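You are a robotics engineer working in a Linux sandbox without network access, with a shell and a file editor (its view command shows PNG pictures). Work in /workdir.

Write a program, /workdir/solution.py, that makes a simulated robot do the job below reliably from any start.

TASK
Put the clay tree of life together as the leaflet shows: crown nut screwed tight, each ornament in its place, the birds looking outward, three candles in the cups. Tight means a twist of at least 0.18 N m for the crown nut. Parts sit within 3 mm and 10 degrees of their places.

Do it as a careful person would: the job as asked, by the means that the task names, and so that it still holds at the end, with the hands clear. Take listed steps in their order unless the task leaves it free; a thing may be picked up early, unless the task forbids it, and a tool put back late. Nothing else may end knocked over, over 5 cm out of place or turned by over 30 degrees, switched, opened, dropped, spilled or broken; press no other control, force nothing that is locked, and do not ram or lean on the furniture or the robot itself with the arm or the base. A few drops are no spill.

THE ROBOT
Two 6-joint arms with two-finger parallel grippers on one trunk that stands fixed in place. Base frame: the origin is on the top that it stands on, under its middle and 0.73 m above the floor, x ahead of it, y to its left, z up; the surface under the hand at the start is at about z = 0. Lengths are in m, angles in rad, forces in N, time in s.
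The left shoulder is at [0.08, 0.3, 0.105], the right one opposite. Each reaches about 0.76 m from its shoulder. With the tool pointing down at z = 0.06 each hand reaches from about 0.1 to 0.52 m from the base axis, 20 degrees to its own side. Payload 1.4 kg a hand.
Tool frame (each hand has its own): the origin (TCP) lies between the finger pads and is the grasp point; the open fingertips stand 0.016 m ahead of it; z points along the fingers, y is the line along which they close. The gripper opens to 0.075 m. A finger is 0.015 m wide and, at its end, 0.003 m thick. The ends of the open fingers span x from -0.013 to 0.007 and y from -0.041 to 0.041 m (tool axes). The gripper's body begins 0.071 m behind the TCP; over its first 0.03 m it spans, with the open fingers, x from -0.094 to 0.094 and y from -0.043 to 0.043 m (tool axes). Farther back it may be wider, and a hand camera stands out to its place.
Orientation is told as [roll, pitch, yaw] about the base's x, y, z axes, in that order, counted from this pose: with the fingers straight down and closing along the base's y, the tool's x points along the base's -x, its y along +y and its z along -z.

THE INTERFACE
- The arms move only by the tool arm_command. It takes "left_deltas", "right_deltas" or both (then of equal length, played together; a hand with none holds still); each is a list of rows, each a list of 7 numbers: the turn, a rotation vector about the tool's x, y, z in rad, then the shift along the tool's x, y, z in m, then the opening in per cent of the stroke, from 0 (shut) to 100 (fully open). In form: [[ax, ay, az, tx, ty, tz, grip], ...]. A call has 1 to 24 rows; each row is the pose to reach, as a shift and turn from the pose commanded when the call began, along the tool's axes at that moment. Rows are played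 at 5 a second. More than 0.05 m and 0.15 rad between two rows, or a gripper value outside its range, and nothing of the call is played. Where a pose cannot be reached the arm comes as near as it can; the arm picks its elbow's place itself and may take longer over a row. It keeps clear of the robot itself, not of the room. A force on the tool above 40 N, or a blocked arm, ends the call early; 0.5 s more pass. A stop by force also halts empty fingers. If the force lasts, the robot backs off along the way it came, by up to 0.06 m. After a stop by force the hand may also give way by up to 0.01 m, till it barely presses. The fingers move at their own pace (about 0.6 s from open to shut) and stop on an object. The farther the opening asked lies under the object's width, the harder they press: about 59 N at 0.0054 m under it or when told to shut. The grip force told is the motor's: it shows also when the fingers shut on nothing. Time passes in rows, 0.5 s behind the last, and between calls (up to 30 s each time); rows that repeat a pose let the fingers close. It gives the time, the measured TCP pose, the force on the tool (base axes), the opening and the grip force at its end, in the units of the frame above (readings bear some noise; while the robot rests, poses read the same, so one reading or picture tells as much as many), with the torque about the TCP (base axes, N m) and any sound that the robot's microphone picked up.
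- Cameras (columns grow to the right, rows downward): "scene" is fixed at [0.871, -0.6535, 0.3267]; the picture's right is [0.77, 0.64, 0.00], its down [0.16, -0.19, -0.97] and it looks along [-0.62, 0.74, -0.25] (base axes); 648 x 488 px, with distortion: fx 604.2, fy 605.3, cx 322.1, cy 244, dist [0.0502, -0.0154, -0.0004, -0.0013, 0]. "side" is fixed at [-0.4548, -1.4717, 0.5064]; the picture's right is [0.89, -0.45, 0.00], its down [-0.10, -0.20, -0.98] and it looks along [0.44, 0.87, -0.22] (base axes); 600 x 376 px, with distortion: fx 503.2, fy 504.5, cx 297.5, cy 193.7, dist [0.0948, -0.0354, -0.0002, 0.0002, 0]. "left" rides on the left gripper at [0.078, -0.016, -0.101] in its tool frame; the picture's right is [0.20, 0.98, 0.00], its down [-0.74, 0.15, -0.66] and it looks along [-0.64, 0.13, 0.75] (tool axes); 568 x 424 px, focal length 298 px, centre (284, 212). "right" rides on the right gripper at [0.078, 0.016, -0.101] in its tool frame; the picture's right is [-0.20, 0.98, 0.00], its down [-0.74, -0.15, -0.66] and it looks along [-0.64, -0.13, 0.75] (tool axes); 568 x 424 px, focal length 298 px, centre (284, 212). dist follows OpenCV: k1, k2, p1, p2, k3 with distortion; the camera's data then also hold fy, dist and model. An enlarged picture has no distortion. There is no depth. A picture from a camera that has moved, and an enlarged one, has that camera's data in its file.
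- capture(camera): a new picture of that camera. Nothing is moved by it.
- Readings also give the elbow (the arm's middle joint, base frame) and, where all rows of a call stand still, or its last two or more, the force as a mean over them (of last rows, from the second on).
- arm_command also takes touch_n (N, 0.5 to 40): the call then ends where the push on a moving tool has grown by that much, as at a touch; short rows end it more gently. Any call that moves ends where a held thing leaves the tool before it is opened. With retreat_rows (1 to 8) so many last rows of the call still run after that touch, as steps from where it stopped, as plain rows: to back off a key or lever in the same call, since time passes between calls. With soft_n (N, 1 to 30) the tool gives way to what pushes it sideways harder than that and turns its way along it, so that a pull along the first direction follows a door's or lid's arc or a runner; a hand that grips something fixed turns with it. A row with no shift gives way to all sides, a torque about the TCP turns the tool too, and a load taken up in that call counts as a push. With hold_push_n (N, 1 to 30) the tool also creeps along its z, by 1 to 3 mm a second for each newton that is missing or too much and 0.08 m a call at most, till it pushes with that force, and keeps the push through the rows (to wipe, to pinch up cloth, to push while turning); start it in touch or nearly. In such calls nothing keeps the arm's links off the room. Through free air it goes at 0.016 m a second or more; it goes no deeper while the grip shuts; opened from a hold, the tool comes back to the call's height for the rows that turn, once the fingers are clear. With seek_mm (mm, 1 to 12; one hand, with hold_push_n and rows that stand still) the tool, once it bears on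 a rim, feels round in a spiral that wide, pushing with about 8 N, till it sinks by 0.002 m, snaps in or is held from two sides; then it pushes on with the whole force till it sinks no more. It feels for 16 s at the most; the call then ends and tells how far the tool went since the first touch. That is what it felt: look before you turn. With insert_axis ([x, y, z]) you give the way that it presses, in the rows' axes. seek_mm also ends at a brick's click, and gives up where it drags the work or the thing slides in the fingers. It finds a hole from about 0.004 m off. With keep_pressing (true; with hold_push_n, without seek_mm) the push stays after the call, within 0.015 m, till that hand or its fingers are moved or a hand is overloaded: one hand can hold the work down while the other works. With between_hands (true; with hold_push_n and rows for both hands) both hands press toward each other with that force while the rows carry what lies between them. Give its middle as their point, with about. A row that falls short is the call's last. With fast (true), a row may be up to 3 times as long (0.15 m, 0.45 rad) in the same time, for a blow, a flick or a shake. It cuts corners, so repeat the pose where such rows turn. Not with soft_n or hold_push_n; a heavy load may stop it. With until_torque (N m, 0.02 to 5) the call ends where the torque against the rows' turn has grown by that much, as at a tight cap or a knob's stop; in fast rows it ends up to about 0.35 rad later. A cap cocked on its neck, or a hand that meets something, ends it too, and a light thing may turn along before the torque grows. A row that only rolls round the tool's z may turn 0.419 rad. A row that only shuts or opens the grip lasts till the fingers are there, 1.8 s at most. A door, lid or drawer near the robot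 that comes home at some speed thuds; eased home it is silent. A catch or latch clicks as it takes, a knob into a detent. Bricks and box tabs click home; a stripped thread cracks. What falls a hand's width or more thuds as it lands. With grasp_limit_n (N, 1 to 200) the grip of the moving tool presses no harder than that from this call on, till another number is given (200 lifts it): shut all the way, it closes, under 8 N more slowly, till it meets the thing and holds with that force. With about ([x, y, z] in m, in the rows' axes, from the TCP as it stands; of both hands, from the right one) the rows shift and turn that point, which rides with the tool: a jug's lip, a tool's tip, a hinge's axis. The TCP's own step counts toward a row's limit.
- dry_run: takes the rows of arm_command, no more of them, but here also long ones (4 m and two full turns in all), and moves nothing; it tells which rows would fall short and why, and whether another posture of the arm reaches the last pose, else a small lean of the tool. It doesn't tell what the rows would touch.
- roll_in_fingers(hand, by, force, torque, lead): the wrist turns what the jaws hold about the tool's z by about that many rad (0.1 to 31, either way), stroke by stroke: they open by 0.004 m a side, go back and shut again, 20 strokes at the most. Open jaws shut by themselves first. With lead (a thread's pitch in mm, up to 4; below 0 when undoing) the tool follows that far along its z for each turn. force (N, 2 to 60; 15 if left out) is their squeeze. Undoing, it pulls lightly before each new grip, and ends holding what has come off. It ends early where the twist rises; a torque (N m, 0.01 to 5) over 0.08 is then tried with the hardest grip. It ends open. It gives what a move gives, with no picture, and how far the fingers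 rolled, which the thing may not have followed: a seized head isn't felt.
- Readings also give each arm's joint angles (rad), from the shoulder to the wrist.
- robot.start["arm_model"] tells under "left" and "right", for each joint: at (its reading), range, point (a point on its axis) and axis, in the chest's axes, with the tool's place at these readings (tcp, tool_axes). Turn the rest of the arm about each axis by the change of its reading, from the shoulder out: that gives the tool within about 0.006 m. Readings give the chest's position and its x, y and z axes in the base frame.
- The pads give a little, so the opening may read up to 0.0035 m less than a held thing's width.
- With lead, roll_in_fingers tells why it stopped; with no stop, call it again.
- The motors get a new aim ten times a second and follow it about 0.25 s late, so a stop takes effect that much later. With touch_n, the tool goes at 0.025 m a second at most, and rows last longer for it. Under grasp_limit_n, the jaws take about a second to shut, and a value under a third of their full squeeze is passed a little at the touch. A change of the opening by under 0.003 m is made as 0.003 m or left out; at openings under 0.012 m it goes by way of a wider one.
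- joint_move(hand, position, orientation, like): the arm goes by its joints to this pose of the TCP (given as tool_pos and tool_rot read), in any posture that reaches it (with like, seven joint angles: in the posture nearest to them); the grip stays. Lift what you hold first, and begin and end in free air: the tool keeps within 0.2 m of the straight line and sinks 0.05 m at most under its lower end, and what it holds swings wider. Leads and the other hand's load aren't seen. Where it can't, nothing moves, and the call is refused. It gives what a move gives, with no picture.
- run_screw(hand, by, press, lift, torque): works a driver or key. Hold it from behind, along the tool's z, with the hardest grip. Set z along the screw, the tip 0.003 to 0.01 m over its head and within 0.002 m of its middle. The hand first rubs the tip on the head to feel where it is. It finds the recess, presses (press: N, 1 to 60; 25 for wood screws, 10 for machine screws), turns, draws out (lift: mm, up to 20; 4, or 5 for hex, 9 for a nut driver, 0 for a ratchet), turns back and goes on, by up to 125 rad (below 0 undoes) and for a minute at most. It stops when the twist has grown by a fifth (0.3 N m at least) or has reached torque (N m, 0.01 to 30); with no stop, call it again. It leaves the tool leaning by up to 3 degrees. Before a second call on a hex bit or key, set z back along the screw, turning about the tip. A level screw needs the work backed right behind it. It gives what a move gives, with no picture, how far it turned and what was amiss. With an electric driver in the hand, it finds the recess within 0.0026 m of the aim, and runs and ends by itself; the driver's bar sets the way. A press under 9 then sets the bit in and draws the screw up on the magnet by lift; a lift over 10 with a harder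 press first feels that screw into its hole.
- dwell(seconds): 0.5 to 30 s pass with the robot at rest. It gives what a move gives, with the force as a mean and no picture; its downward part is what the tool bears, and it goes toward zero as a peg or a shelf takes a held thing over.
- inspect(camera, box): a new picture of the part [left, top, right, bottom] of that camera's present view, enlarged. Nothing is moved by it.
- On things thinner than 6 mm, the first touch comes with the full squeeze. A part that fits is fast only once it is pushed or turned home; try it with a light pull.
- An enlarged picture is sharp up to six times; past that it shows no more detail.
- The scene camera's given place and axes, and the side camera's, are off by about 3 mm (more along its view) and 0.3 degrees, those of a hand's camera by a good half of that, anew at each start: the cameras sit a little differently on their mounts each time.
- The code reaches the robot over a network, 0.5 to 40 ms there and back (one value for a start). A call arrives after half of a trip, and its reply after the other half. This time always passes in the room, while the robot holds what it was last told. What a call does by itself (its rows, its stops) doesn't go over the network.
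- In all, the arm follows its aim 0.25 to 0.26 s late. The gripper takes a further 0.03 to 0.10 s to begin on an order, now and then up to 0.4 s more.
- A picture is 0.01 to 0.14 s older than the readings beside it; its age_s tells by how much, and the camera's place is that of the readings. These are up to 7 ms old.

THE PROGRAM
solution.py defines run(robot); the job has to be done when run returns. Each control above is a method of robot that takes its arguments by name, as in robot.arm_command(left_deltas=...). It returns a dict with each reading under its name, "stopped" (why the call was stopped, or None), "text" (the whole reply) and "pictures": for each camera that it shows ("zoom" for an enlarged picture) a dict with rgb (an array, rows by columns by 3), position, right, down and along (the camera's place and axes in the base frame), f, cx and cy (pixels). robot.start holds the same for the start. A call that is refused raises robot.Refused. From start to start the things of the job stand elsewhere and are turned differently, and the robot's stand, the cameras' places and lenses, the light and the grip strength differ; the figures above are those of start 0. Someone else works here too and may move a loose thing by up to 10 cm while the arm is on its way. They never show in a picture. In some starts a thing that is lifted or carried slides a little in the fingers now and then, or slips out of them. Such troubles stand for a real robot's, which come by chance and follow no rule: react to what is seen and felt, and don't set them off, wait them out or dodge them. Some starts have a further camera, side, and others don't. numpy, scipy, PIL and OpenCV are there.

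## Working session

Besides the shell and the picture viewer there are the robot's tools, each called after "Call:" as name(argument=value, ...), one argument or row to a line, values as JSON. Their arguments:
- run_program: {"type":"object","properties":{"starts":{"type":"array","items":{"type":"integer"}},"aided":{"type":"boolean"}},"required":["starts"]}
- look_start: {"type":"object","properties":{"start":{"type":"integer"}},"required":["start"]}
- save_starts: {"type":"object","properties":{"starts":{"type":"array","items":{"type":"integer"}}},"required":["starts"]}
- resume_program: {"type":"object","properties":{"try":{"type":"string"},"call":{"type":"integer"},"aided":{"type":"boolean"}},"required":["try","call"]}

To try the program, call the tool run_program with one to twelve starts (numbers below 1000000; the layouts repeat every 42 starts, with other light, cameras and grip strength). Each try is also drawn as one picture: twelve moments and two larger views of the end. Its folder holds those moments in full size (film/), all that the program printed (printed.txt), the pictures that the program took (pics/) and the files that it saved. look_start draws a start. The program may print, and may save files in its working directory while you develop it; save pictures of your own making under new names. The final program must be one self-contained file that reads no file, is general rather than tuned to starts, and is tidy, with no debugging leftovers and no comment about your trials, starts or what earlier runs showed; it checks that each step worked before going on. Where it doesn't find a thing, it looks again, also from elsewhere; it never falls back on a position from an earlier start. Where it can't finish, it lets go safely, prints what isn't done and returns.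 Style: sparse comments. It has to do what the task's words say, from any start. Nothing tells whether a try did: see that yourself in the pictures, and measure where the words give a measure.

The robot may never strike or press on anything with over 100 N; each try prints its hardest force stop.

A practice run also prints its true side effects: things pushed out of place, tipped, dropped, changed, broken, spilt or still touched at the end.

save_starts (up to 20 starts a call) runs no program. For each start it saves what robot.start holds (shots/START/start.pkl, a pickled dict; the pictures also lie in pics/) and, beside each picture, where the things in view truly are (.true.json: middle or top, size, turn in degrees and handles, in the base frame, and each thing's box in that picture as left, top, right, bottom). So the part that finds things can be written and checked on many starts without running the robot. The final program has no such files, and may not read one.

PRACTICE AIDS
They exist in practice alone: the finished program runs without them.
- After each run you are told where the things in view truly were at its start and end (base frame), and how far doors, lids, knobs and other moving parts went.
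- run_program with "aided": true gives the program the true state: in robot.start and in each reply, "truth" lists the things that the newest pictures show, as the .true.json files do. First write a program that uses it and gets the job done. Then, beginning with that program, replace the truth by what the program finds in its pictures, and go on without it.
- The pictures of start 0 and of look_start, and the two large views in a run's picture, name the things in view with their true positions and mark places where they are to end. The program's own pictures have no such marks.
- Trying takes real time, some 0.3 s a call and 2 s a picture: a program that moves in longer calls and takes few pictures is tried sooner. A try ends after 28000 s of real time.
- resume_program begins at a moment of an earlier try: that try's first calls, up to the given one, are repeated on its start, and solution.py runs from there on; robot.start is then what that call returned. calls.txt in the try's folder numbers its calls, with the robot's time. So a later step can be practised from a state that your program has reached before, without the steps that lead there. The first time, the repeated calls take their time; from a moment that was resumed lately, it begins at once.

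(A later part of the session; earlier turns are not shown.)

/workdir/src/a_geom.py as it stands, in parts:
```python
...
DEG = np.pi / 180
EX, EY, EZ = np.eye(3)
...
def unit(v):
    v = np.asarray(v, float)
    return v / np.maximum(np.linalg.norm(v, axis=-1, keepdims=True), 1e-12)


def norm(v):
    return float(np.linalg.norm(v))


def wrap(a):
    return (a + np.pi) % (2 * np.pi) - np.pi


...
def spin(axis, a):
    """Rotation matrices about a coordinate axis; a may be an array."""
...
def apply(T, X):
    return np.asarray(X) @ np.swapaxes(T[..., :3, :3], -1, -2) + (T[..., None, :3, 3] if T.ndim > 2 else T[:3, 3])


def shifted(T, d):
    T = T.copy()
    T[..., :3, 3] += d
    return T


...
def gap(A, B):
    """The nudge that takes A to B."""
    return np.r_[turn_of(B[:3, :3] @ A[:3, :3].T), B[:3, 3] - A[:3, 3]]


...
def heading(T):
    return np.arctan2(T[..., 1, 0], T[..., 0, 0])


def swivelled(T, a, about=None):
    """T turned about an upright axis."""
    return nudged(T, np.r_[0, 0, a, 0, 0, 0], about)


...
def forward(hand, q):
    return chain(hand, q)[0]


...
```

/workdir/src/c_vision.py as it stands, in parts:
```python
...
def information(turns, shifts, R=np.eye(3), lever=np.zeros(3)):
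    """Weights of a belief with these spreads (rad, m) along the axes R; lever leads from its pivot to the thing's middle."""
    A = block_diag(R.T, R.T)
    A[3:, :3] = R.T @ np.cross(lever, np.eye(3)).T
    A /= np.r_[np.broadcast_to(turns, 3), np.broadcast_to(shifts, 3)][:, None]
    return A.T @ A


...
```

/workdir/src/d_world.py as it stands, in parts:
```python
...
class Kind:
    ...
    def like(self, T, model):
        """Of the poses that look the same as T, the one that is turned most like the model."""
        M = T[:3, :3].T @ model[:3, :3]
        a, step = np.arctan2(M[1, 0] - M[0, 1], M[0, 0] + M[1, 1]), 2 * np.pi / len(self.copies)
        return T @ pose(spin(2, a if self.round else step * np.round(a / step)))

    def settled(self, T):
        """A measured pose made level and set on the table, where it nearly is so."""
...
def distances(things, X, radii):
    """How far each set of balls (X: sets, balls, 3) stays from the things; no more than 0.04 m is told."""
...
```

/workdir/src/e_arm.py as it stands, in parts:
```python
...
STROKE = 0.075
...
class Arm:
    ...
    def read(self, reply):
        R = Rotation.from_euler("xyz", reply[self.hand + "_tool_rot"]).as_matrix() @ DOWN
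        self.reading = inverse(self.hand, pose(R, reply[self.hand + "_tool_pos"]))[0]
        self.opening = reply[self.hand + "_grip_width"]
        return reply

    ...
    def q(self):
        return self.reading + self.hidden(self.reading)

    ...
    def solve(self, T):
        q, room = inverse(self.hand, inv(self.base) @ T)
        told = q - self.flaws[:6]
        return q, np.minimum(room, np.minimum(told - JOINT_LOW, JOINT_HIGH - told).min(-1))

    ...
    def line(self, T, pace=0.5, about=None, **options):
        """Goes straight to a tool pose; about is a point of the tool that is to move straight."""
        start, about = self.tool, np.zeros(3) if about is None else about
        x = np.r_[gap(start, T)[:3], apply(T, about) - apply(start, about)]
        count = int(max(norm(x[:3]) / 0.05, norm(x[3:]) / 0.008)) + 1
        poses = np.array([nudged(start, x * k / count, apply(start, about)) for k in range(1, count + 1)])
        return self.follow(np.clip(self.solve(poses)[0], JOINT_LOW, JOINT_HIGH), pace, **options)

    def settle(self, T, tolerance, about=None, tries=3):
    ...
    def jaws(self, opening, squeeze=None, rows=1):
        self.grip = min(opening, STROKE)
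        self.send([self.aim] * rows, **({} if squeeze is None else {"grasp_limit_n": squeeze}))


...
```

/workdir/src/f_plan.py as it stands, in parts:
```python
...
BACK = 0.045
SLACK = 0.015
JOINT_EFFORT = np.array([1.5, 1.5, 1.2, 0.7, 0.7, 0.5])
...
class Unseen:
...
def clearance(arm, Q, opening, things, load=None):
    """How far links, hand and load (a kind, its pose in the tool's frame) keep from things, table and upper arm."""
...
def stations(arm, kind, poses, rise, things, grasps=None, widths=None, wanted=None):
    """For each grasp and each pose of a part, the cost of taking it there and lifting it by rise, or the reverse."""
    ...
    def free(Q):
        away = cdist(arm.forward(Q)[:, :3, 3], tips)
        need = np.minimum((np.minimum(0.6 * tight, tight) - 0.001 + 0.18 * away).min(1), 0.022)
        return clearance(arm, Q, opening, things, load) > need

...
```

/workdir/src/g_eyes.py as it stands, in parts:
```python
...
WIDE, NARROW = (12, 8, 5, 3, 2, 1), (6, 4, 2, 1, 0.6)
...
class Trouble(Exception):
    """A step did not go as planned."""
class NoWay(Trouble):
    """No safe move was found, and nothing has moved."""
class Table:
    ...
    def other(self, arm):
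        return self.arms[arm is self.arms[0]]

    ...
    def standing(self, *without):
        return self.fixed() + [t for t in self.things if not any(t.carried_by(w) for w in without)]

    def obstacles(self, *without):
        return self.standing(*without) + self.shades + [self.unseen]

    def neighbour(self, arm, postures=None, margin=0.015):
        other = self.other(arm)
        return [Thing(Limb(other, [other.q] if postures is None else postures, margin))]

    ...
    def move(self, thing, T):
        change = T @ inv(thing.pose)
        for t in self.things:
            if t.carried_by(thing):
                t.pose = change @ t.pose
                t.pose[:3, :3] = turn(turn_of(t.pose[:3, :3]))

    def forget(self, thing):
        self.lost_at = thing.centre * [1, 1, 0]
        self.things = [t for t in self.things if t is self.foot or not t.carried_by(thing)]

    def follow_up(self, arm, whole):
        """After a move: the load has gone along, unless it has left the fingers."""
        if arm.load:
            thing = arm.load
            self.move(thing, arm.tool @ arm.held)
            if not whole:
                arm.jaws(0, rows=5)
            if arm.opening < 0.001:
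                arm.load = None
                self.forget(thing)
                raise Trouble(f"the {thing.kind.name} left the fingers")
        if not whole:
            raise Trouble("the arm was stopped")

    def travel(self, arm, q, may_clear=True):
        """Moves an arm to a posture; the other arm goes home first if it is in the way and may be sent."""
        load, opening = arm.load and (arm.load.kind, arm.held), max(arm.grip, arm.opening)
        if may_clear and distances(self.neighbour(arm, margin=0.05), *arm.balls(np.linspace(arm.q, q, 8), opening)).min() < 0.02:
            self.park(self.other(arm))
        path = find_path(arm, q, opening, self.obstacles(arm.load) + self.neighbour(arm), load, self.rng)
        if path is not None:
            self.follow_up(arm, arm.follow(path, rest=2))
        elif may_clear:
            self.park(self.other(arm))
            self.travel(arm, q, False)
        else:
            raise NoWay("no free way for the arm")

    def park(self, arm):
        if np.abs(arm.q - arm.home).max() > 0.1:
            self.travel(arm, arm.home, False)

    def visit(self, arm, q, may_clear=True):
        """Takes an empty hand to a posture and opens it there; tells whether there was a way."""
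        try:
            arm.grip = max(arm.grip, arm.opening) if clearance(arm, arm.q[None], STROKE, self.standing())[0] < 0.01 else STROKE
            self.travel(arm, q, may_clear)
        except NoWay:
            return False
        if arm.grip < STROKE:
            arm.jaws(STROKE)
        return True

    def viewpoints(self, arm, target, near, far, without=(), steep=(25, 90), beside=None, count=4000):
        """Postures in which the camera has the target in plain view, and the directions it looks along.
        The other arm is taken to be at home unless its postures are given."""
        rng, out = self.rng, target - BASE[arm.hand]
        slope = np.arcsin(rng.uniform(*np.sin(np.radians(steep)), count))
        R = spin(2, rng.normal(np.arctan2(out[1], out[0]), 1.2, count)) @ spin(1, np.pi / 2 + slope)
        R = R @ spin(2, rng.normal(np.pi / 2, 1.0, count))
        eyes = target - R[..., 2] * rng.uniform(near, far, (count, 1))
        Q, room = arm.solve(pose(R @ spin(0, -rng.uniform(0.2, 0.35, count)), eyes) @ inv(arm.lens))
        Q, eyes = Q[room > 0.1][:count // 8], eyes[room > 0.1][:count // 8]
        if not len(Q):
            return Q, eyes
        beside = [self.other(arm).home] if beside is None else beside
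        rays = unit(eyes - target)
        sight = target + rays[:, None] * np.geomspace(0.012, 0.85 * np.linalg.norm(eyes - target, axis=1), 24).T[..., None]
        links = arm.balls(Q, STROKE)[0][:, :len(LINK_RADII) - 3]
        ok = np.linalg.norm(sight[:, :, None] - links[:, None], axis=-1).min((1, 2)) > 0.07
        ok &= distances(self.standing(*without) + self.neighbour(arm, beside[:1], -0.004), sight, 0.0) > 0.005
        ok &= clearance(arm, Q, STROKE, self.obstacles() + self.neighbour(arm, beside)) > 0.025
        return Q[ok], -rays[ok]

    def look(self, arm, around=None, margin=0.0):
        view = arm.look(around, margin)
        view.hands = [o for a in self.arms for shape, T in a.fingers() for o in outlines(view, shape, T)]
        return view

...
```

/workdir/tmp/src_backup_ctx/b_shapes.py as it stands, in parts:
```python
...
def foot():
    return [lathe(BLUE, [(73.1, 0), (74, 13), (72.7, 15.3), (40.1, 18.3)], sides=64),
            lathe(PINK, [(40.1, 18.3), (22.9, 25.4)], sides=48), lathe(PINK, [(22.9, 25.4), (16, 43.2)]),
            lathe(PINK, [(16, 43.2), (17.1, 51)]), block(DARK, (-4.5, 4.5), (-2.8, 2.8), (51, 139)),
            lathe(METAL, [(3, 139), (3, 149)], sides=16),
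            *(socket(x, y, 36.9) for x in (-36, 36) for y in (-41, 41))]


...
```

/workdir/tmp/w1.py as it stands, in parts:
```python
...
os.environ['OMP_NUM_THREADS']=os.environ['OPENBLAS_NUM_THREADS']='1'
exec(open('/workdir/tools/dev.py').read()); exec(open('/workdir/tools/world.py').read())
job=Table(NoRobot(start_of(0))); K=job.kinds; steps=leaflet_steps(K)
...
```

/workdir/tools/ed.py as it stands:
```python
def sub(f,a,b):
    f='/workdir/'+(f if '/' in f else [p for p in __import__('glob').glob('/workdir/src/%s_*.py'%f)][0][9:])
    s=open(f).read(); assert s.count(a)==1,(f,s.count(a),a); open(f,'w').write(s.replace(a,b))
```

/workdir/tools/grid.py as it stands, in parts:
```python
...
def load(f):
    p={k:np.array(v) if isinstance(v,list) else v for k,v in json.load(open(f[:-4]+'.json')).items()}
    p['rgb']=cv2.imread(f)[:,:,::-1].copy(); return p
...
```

```bash
cd /workdir && python - <<'EOF'
import sys; sys.path.insert(0,'/workdir/tools')
from ed import sub
s=open('src/g_eyes.py').read()
a=s.index('    def visit('); b=s.index('    def viewpoints(')
s=s[:a]+'''    def visit(self, arm, q, opening=STROKE, may_clear=True):
        """Takes an empty hand to a posture and opens it as soon as there is room; tells whether there was a way."""
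        if clearance(arm, arm.q[None], opening, self.standing())[0] > 0.005:
            arm.grip = opening
        try:
            self.travel(arm, q, may_clear)
        except NoWay:
            return False
        if arm.grip != opening:
            arm.jaws(opening)
        return True

'''+s[b:]
s=s.replace('''load, opening = arm.load and (arm.load.kind, arm.held), max(arm.grip, arm.opening)''','''load, opening = arm.load and (arm.load.kind, arm.held), arm.opening if arm.load else arm.grip''')
open('src/g_eyes.py','w').write(s)
sub('g','''            self.move(thing, arm.tool @ arm.held)
            if not whole:''','''            self.move(thing, arm.tool @ arm.held)
            if not whole:''')
EOF
cat > src/h_hands.py <<'EOF'


# ---------------------------------------------------------------- taking, placing and turning

PITCH = 0.001
STEP = 5 * DEG


class Place:
    """Where a part is to sit, on the table or in its host's frame, and how deep it goes in or on.
    Above is the place on the trunk that comes next."""

    def __init__(self, name, kind, seat, on=None, depth=0.0):
        self.name, self.kind, self.seat, self.on, self.depth = name, kind, seat, on, depth
        self.rise = max(depth + 0.012, 0.025)
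        self.part, self.above = None, None

    @property
    def pose(self):
        return self.seat if self.on is None else (self.on.part or self.on).pose @ self.seat

    @property
    def askew(self):
        return 0.0 if self.kind.round else wrap(heading(self.part.pose) - heading(self.pose))

    def ways(self):
        """The poses in which the part may be brought, and what each costs. A bird can be turned once it sits."""
        if self.on is None or len(self.kind.copies) > 1:
            return self.pose @ self.kind.copies, 0.0
        yaws = np.radians(np.arange(-180, 180, 15))
        return self.pose @ pose(spin(2, yaws)), 0.6 * (yaws != 0) + 0.1 * np.abs(yaws)


class Hands(Table):
    """The single acts of the job. Each checks its outcome and raises Trouble if that is amiss."""

    def costs(self, arm, kind, poses, rise, things, **choice):
        return stations(arm, kind, poses, rise, things + self.neighbour(arm, [self.other(arm).home]), **choice)

    def rise_for(self, thing):
        """How far a thing has to be lifted to come free."""
        rises = np.array([0.025, 0.04, 0.06, 0.085, 0.115])
        return rises[np.argmax(distances(self.standing(thing), thing.balls + rises[:, None, None] * EZ, 0.0) > 0.006)]

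    def bear(self, arm, goal, height, pace=0.3, tolerance=None, **options):
        """Moves the load straight to this height over a pose; returns by how much it stays above that."""
        T = shifted(arm.load.kind.like(goal, arm.load.pose), height * EZ) @ inv(arm.held)
        self.follow_up(arm, arm.line(T, pace, arm.held[:3, 3], **options))
        if tolerance:
            self.follow_up(arm, arm.settle(T, tolerance, arm.held[:3, 3]))
        return arm.load.pose[2, 3] - goal[2, 3] - height

    def locate(self, views, thing, reaches):
        """Corrects the pose of a thing that is at rest; returns how far it was off."""
        fit, before = self.fit(views, thing, information([0.03, 0.03, 0.1], [0.008, 0.008, 0.0025]), reaches), thing.centre
        if fit.score < 0.4:
            if thing.host is None:
                self.forget(thing)
            raise Trouble(f"the {thing.kind.name} is not where it was")
        self.move(thing, fit.pose)
        return norm(thing.centre - before)

    def let_go(self, arm, opening):
        arm.load = None
        arm.jaws(opening)
        arm.line(arm.tool @ pose(None, -BACK * EZ))

    @contextmanager
    def hand_at(self, arm, thing, grasp, width):
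        """Brings the open fingers round a thing and yields the tool's pose; unless they take it, they then back off."""
        planned, back = thing.pose, pose(None, -BACK * EZ)

        def goal():
            return thing.kind.like(thing.pose, planned) @ grasp

        if not self.visit(arm, arm.solve(goal() @ back)[0], width + SLACK):
            raise NoWay(f"no free way to the {thing.kind.name}")
        first = self.look(arm, thing.points, 0.015)
        if self.locate([first], thing, WIDE) > 0.012:
            raise Trouble(f"the {thing.kind.name} has moved")
        self.follow_up(arm, arm.settle(goal() @ back, 0.003))
        try:
            self.follow_up(arm, arm.line(goal()))
            first.slack = 0.0005
            self.locate([first, self.look(arm, thing.points, 0.008)], thing, NARROW)
            self.follow_up(arm, arm.settle(goal(), 0.0015))
            yield goal()
        finally:
            if not arm.load:
                self.let_go(arm, width + SLACK)

    @staticmethod
    def pinch(arm, width, squeeze):
        arm.jaws(0, squeeze)
        if not max(width - 0.006, 0.001) < arm.opening < width + 0.004:
            raise Trouble("the fingers did not close as they should")

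    def take(self, arm, thing, grasp, width):
        rise = self.rise_for(thing)
        with self.hand_at(arm, thing, grasp, width) as goal:
            self.pinch(arm, width, thing.kind.squeeze)
            arm.load, arm.held = thing, inv(goal) @ thing.pose
            arm.held[[0, 2], 3] = (inv(arm.tool) @ thing.pose)[[0, 2], 3]
        self.follow_up(arm, True)
        self.bear(arm, thing.pose, rise, 0.5)
        self.look_at_load(arm)

    def fit_load(self, arm, views, reaches):
        """Finds how the load sits in the fingers; returns how far its lower end was off."""
        thing, tool = arm.load, arm.tool
        belief = information([0.05, 0.12, 0.05], [0.003, 0.002, 0.003], tool[:3, :3], thing.centre - tool[:3, 3])
        fit, before = self.fit(views, thing, belief, reaches), thing.pose[:3, 3]
        if fit.score < 0.35:
            raise Trouble(f"the {thing.kind.name} does not show in the fingers")
        self.move(thing, fit.pose)
        arm.held = inv(tool) @ thing.pose
        return norm(thing.pose[:3, 3] - before)

    def look_at_load(self, arm):
        self.fit_load(arm, [self.look(arm, arm.load.points, 0.01)], WIDE[1:])

    def holding_costs(self, arm, poses, rise):
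        return self.costs(arm, arm.load.kind, poses, rise, self.obstacles(arm.load),
                          grasps=inv(arm.held)[None], widths=np.array([arm.opening]))[0]

    def bring(self, arm, place):
        """Carries the load to over a place; returns its pose there in the place's frame."""
        ways, extra = place.ways()
        cost = self.holding_costs(arm, ways, place.rise) + extra
        if np.isinf(cost.min()):
            raise NoWay(f"the {place.kind.name} is not held so that it can be put down there")
        way = ways[np.argmin(cost)]
        self.travel(arm, arm.solve(shifted(way, place.rise * EZ) @ inv(arm.held))[0])
        return inv(place.pose) @ way

    def set_down(self, arm, place):
        thing = arm.load
        goal = place.pose @ self.bring(arm, place)
        with suppress(Trouble):
            self.look_at_load(arm)
        self.bear(arm, goal, 0.007, tolerance=0.002)
        self.bear(arm, goal, -0.003, 0.2, free=False, rest=2)
        self.move(thing, thing.kind.like(goal, thing.pose))
        self.let_go(arm, arm.opening + SLACK)
        self.locate([self.look(arm, thing.points, 0.02)], thing, WIDE)
        self.move(thing, thing.kind.settled(thing.pose))

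    # ------------------------------------------------------------ on the tree

    def post(self, arm, point, postures, without):
        """Sends the other arm to where it sees a point from the side; returns the arms that watch."""
        eye, own = self.other(arm), point - (arm.forward(postures[0]) @ arm.lens)[:3, 3]
        for far, steep in ((0.45, (8, 40)), (0.65, (5, 70))):
            Q, rays = self.viewpoints(eye, point, 0.17, far, [without], steep, postures, 6000)
            if len(Q):
                across = np.abs(np.cross(unit(rays * [1, 1, 0]), unit(own * [1, 1, 0]))[:, 2])
                cost = 3 * np.linalg.norm((eye.forward(Q) @ eye.lens)[:, :3, 3] - point, axis=1) - 2 * rays[:, 2]
                cost += 0.3 * np.linalg.norm((Q - eye.q) * JOINT_EFFORT, axis=1) - 4 * np.minimum(across, 0.9)
                if any(self.visit(eye, q, may_clear=False) for q in Q[np.argsort(cost)[:3]]):
                    return [arm, eye]
        self.park(eye)
        return [arm]

    def follow_host(self, views, host):
        """Takes note if the tree has shifted or the host has turned on the trunk."""
        fit = self.fit(views, host, information([0.002, 0.002, 0.06], [0.004, 0.004, 0.001]), WIDE)
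        change = gap(host.pose, host.kind.like(fit.pose, host.pose))
        if fit.score > 0.4 and norm(change[3:5]) + host.kind.radius * abs(change[2]) > 0.0025:
            self.move(self.foot, shifted(self.foot.pose, change[3:] * [1, 1, 0]))
            self.move(host, swivelled(host.pose, change[2]))

    def anchored(self, views, host):
        """Those views that show the host, each with its camera shifted so that the host shows where it is known."""
        found = []
        for view in map(copy.copy, views):
            view.slack = 5e-5
            fit = self.fit([view], host, information([0.005, 0.005, 0.01], 0.002), NARROW)
            view.pose = host.pose @ inv(host.kind.like(fit.pose, host.pose)) @ view.pose
            found += [view] * (fit.score > 0.3)
        return found

    def sight(self, arms, place, thing, whole):
        """Pictures of a part at its place: close up, or with all of its host, which is then followed."""
        host, mouth = place.on.part, apply(place.pose, place.depth * EZ)
        near = thing.points[np.linalg.norm((thing.points - mouth)[:, :2], axis=1) < 0.07]
        points = np.vstack([thing.points, host.points] if whole else [near, mouth + 0.02 * (CORNERS - EZ / 2)])
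        views = [self.look(arm, points, 0.01) for arm in arms]
        if whole:
            for view in views:
                view.slack = 0.001
            self.follow_host(views, host)
        return views

    def watch(self, arms, place, whole=False):
        """Measures the first arm's load against its place's host; returns how far it was off."""
        views = self.anchored(self.sight(arms, place, arms[0].load, whole), place.on.part)
        if not views:
            raise Trouble(f"the {place.on.name} is not where it was")
        return self.fit_load(arms[0], views, WIDE[1:] if whole else NARROW)

    def insert(self, arm, place):
        """Sets the load in or on its place under the eyes of both hands."""
        thing, way = arm.load, self.bring(arm, place)
        seated = arm.solve(place.pose @ way @ inv(arm.held))[0]
        arms = self.post(arm, apply(place.pose, (place.depth + 0.002) * EZ), [arm.q, (arm.q + seated) / 2, seated], thing)
        self.watch(arms, place, True)
        for attempt in range(4):
            aside = pose(None, np.r_[self.rng.normal(size=2), 0] * 0.0006 * (attempt > 1)) @ way
            for _ in range(4):
                self.bear(arm, place.pose @ aside, place.depth + 0.0035)
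                if self.watch(arms, place) < 0.0015:
                    break
            self.bear(arm, place.pose @ aside, place.depth + 0.002, tolerance=0.0008)
            if self.descend(arms, place, aside):
                break
            self.bear(arm, thing.pose, place.pose[2, 3] + place.depth + 0.005 - thing.pose[2, 3])
        else:
            raise Trouble(f"the {place.name} does not go in")
        self.let_go(arm, arm.opening + SLACK)
        thing.host, place.part = place.on.part, thing
        self.move(thing, thing.kind.like(place.pose @ way, place.pose) if len(thing.kind.copies) == 2 else place.pose @ way)
        self.verify(arms, place)

    def descend(self, arms, place, way):
        """Goes down by stages, so that a part that meets a rim presses but lightly; tells whether it got home."""
        for sunk in (0.005, 0.017, 0.1):
            height = max(place.depth - sunk, -0.001)
            short = self.bear(arms[0], place.pose @ way, height, 0.25 if sunk < 0.1 else 0.4, free=False)
            if sunk == 0.005 or short > 0.003:
                self.watch(arms, place)
                if arms[0].load.pose[2, 3] - place.pose[2, 3] - height > 0.003:
                    return False
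            if height < 0:
                return True

    def sits(self, views, place):
        """Whether the pictures show the part on its seat; its turn is taken from them."""
        thing, kind = place.part, place.kind
        self.move(thing, pose(spin(2, heading(thing.pose)), place.pose[:3, 3]))
        views = self.anchored(views, place.on.part) or views
        fit = self.fit(views, thing, information([0.06, 0.06, 0.15], [0.0015, 0.0015, 0.004]), NARROW)
        good = fit.score > 0.4 and norm(apply(fit.pose, kind.centre) - thing.centre) < 0.003 and fit.pose[2, 2] > np.cos(8 * DEG)
        if good:
            self.move(thing, pose(spin(2, heading(fit.pose)), place.pose[:3, 3]))
        return good, fit

    def verify(self, arms, place):
        if not self.sits(self.sight(arms, place, place.part, True), place)[0]:
            raise Trouble(f"the {place.name} is not seen on its seat")

    def best_stroke(self, thing, starts, turns):
        """The arm, grasp, width and turn by which a seated part can be turned farthest toward one of the turns.
        The hand may begin at any of the starts, which are counted in steps round the part."""
        kind, best = thing.kind, (-np.inf,)
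        yaws = pose(spin(2, STEP * np.arange(72)))
        for arm, wanted in itertools.product(self.arms, turns):
            cost = self.costs(arm, kind, thing.pose @ yaws, 0.0, self.obstacles(thing)) + self.whim(len(kind.grasps))[:, None]
            steps = int(np.sign(wanted)) * np.arange(min(np.ceil(abs(wanted) / STEP), 33) + 1, dtype=int)
            worst = np.maximum.accumulate(cost[:, (np.array(starts)[:, None] + steps) % 72], 2)
            done = np.minimum(np.abs(steps) * STEP, abs(wanted))
            merit = np.where(steps != 0, 2 * (done - abs(wanted)) + (done == abs(wanted)) - worst - kind.awkward[:, None, None], -np.inf)
            g, start, k = np.unravel_index(np.argmax(merit), merit.shape)
            best = max(best, (merit.max(), arm, yaws[starts[start]] @ kind.grasps[g], kind.widths[g], np.sign(wanted) * done[k]),
                       key=lambda b: b[0])
        if len(best) == 1:
            raise NoWay(f"the {kind.name} cannot be turned")
        return best[1:]

    def whim(self, count):
        """Chance costs that lead to other choices after a failure."""
        return self.rng.uniform(0, 0.25 * min(self.failures, 6), count)

    def face(self, place):
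        """Turns a seated part about its axis toward the heading that it should have."""
        thing, wanted = place.part, -place.askew
        other_way = [wanted - 2 * np.pi * np.sign(wanted)] * bool(abs(wanted) > 1)
        arm, grasp, width, by = self.best_stroke(thing, [0], [wanted] + other_way)
        with self.hand_at(arm, thing, grasp, width) as start:
            by, axis = by - wrap(wanted + place.askew), thing.pose[:3, 3]
            self.pinch(arm, width, 15)
            whole = arm.line(swivelled(start, by, axis), 0.7, apply(inv(start), axis), free=False, rest=2)
            self.move(thing, swivelled(thing.pose, gap(start, arm.tool)[2]))
            self.follow_up(arm, whole)
        self.verify([arm], place)

    def tighten(self, place, under):
        """Runs the nut down with a grip that slips when it is home, then turns it with a firm one till the tree follows."""
        nut, home = place.part, under.pose[2, 3] + 0.026
        arm, grasp, width, by = self.best_stroke(nut, range(72), [-33 * STEP])
        with self.hand_at(arm, nut, grasp, width) as start:
            axis, fallen = nut.pose[:3, 3], 0.0
            pivot = apply(inv(start), axis)
            sweep = arm.solve(np.array([swivelled(start, a, axis) for a in np.linspace(0, by, 9)]))[0]
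            arms = self.post(arm, nut.centre - 0.012 * EZ, sweep, nut)

            def turn_to(a, lower, pace, free):
                T = shifted(swivelled(start, a, axis), -lower * EZ)
                self.follow_up(arm, arm.line(T, pace, pivot, free=free))

            for _ in range(7):
                views = self.anchored(self.sight(arms, under, nut, False), under.part)
                fit = self.fit(views, nut, information(0.03, [0.001, 0.001, 0.003]), NARROW)
                if fit.score < 0.35:
                    raise Trouble("the nut is not seen on its thread")
                left = np.clip(fit.pose[2, 3] - home, 0, 0.007)
                place.seat = shifted(place.seat, (home + left - place.pose[2, 3]) * EZ)
                self.move(nut, place.pose)
                for _ in range(int(np.ceil(min(left / PITCH + 0.6, 2) * 2 * np.pi / -by))):
                    drop = min(-by / (2 * np.pi) * PITCH, left)
                    self.pinch(arm, width, 12)
                    fallen, left = min(fallen + drop, 0.007), left - drop
                    turn_to(by, fallen + 0.0007, 1.0, False)
                    arm.jaws(width + SLACK)
                    turn_to(0, fallen, 1.0, True)
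                if left < 1e-5:
                    break
            else:
                raise Trouble("the nut does not run down")
            place.seat = shifted(place.seat, (home - place.pose[2, 3]) * EZ)
            self.move(nut, place.pose)
EOF
```

```text
(no output)
```

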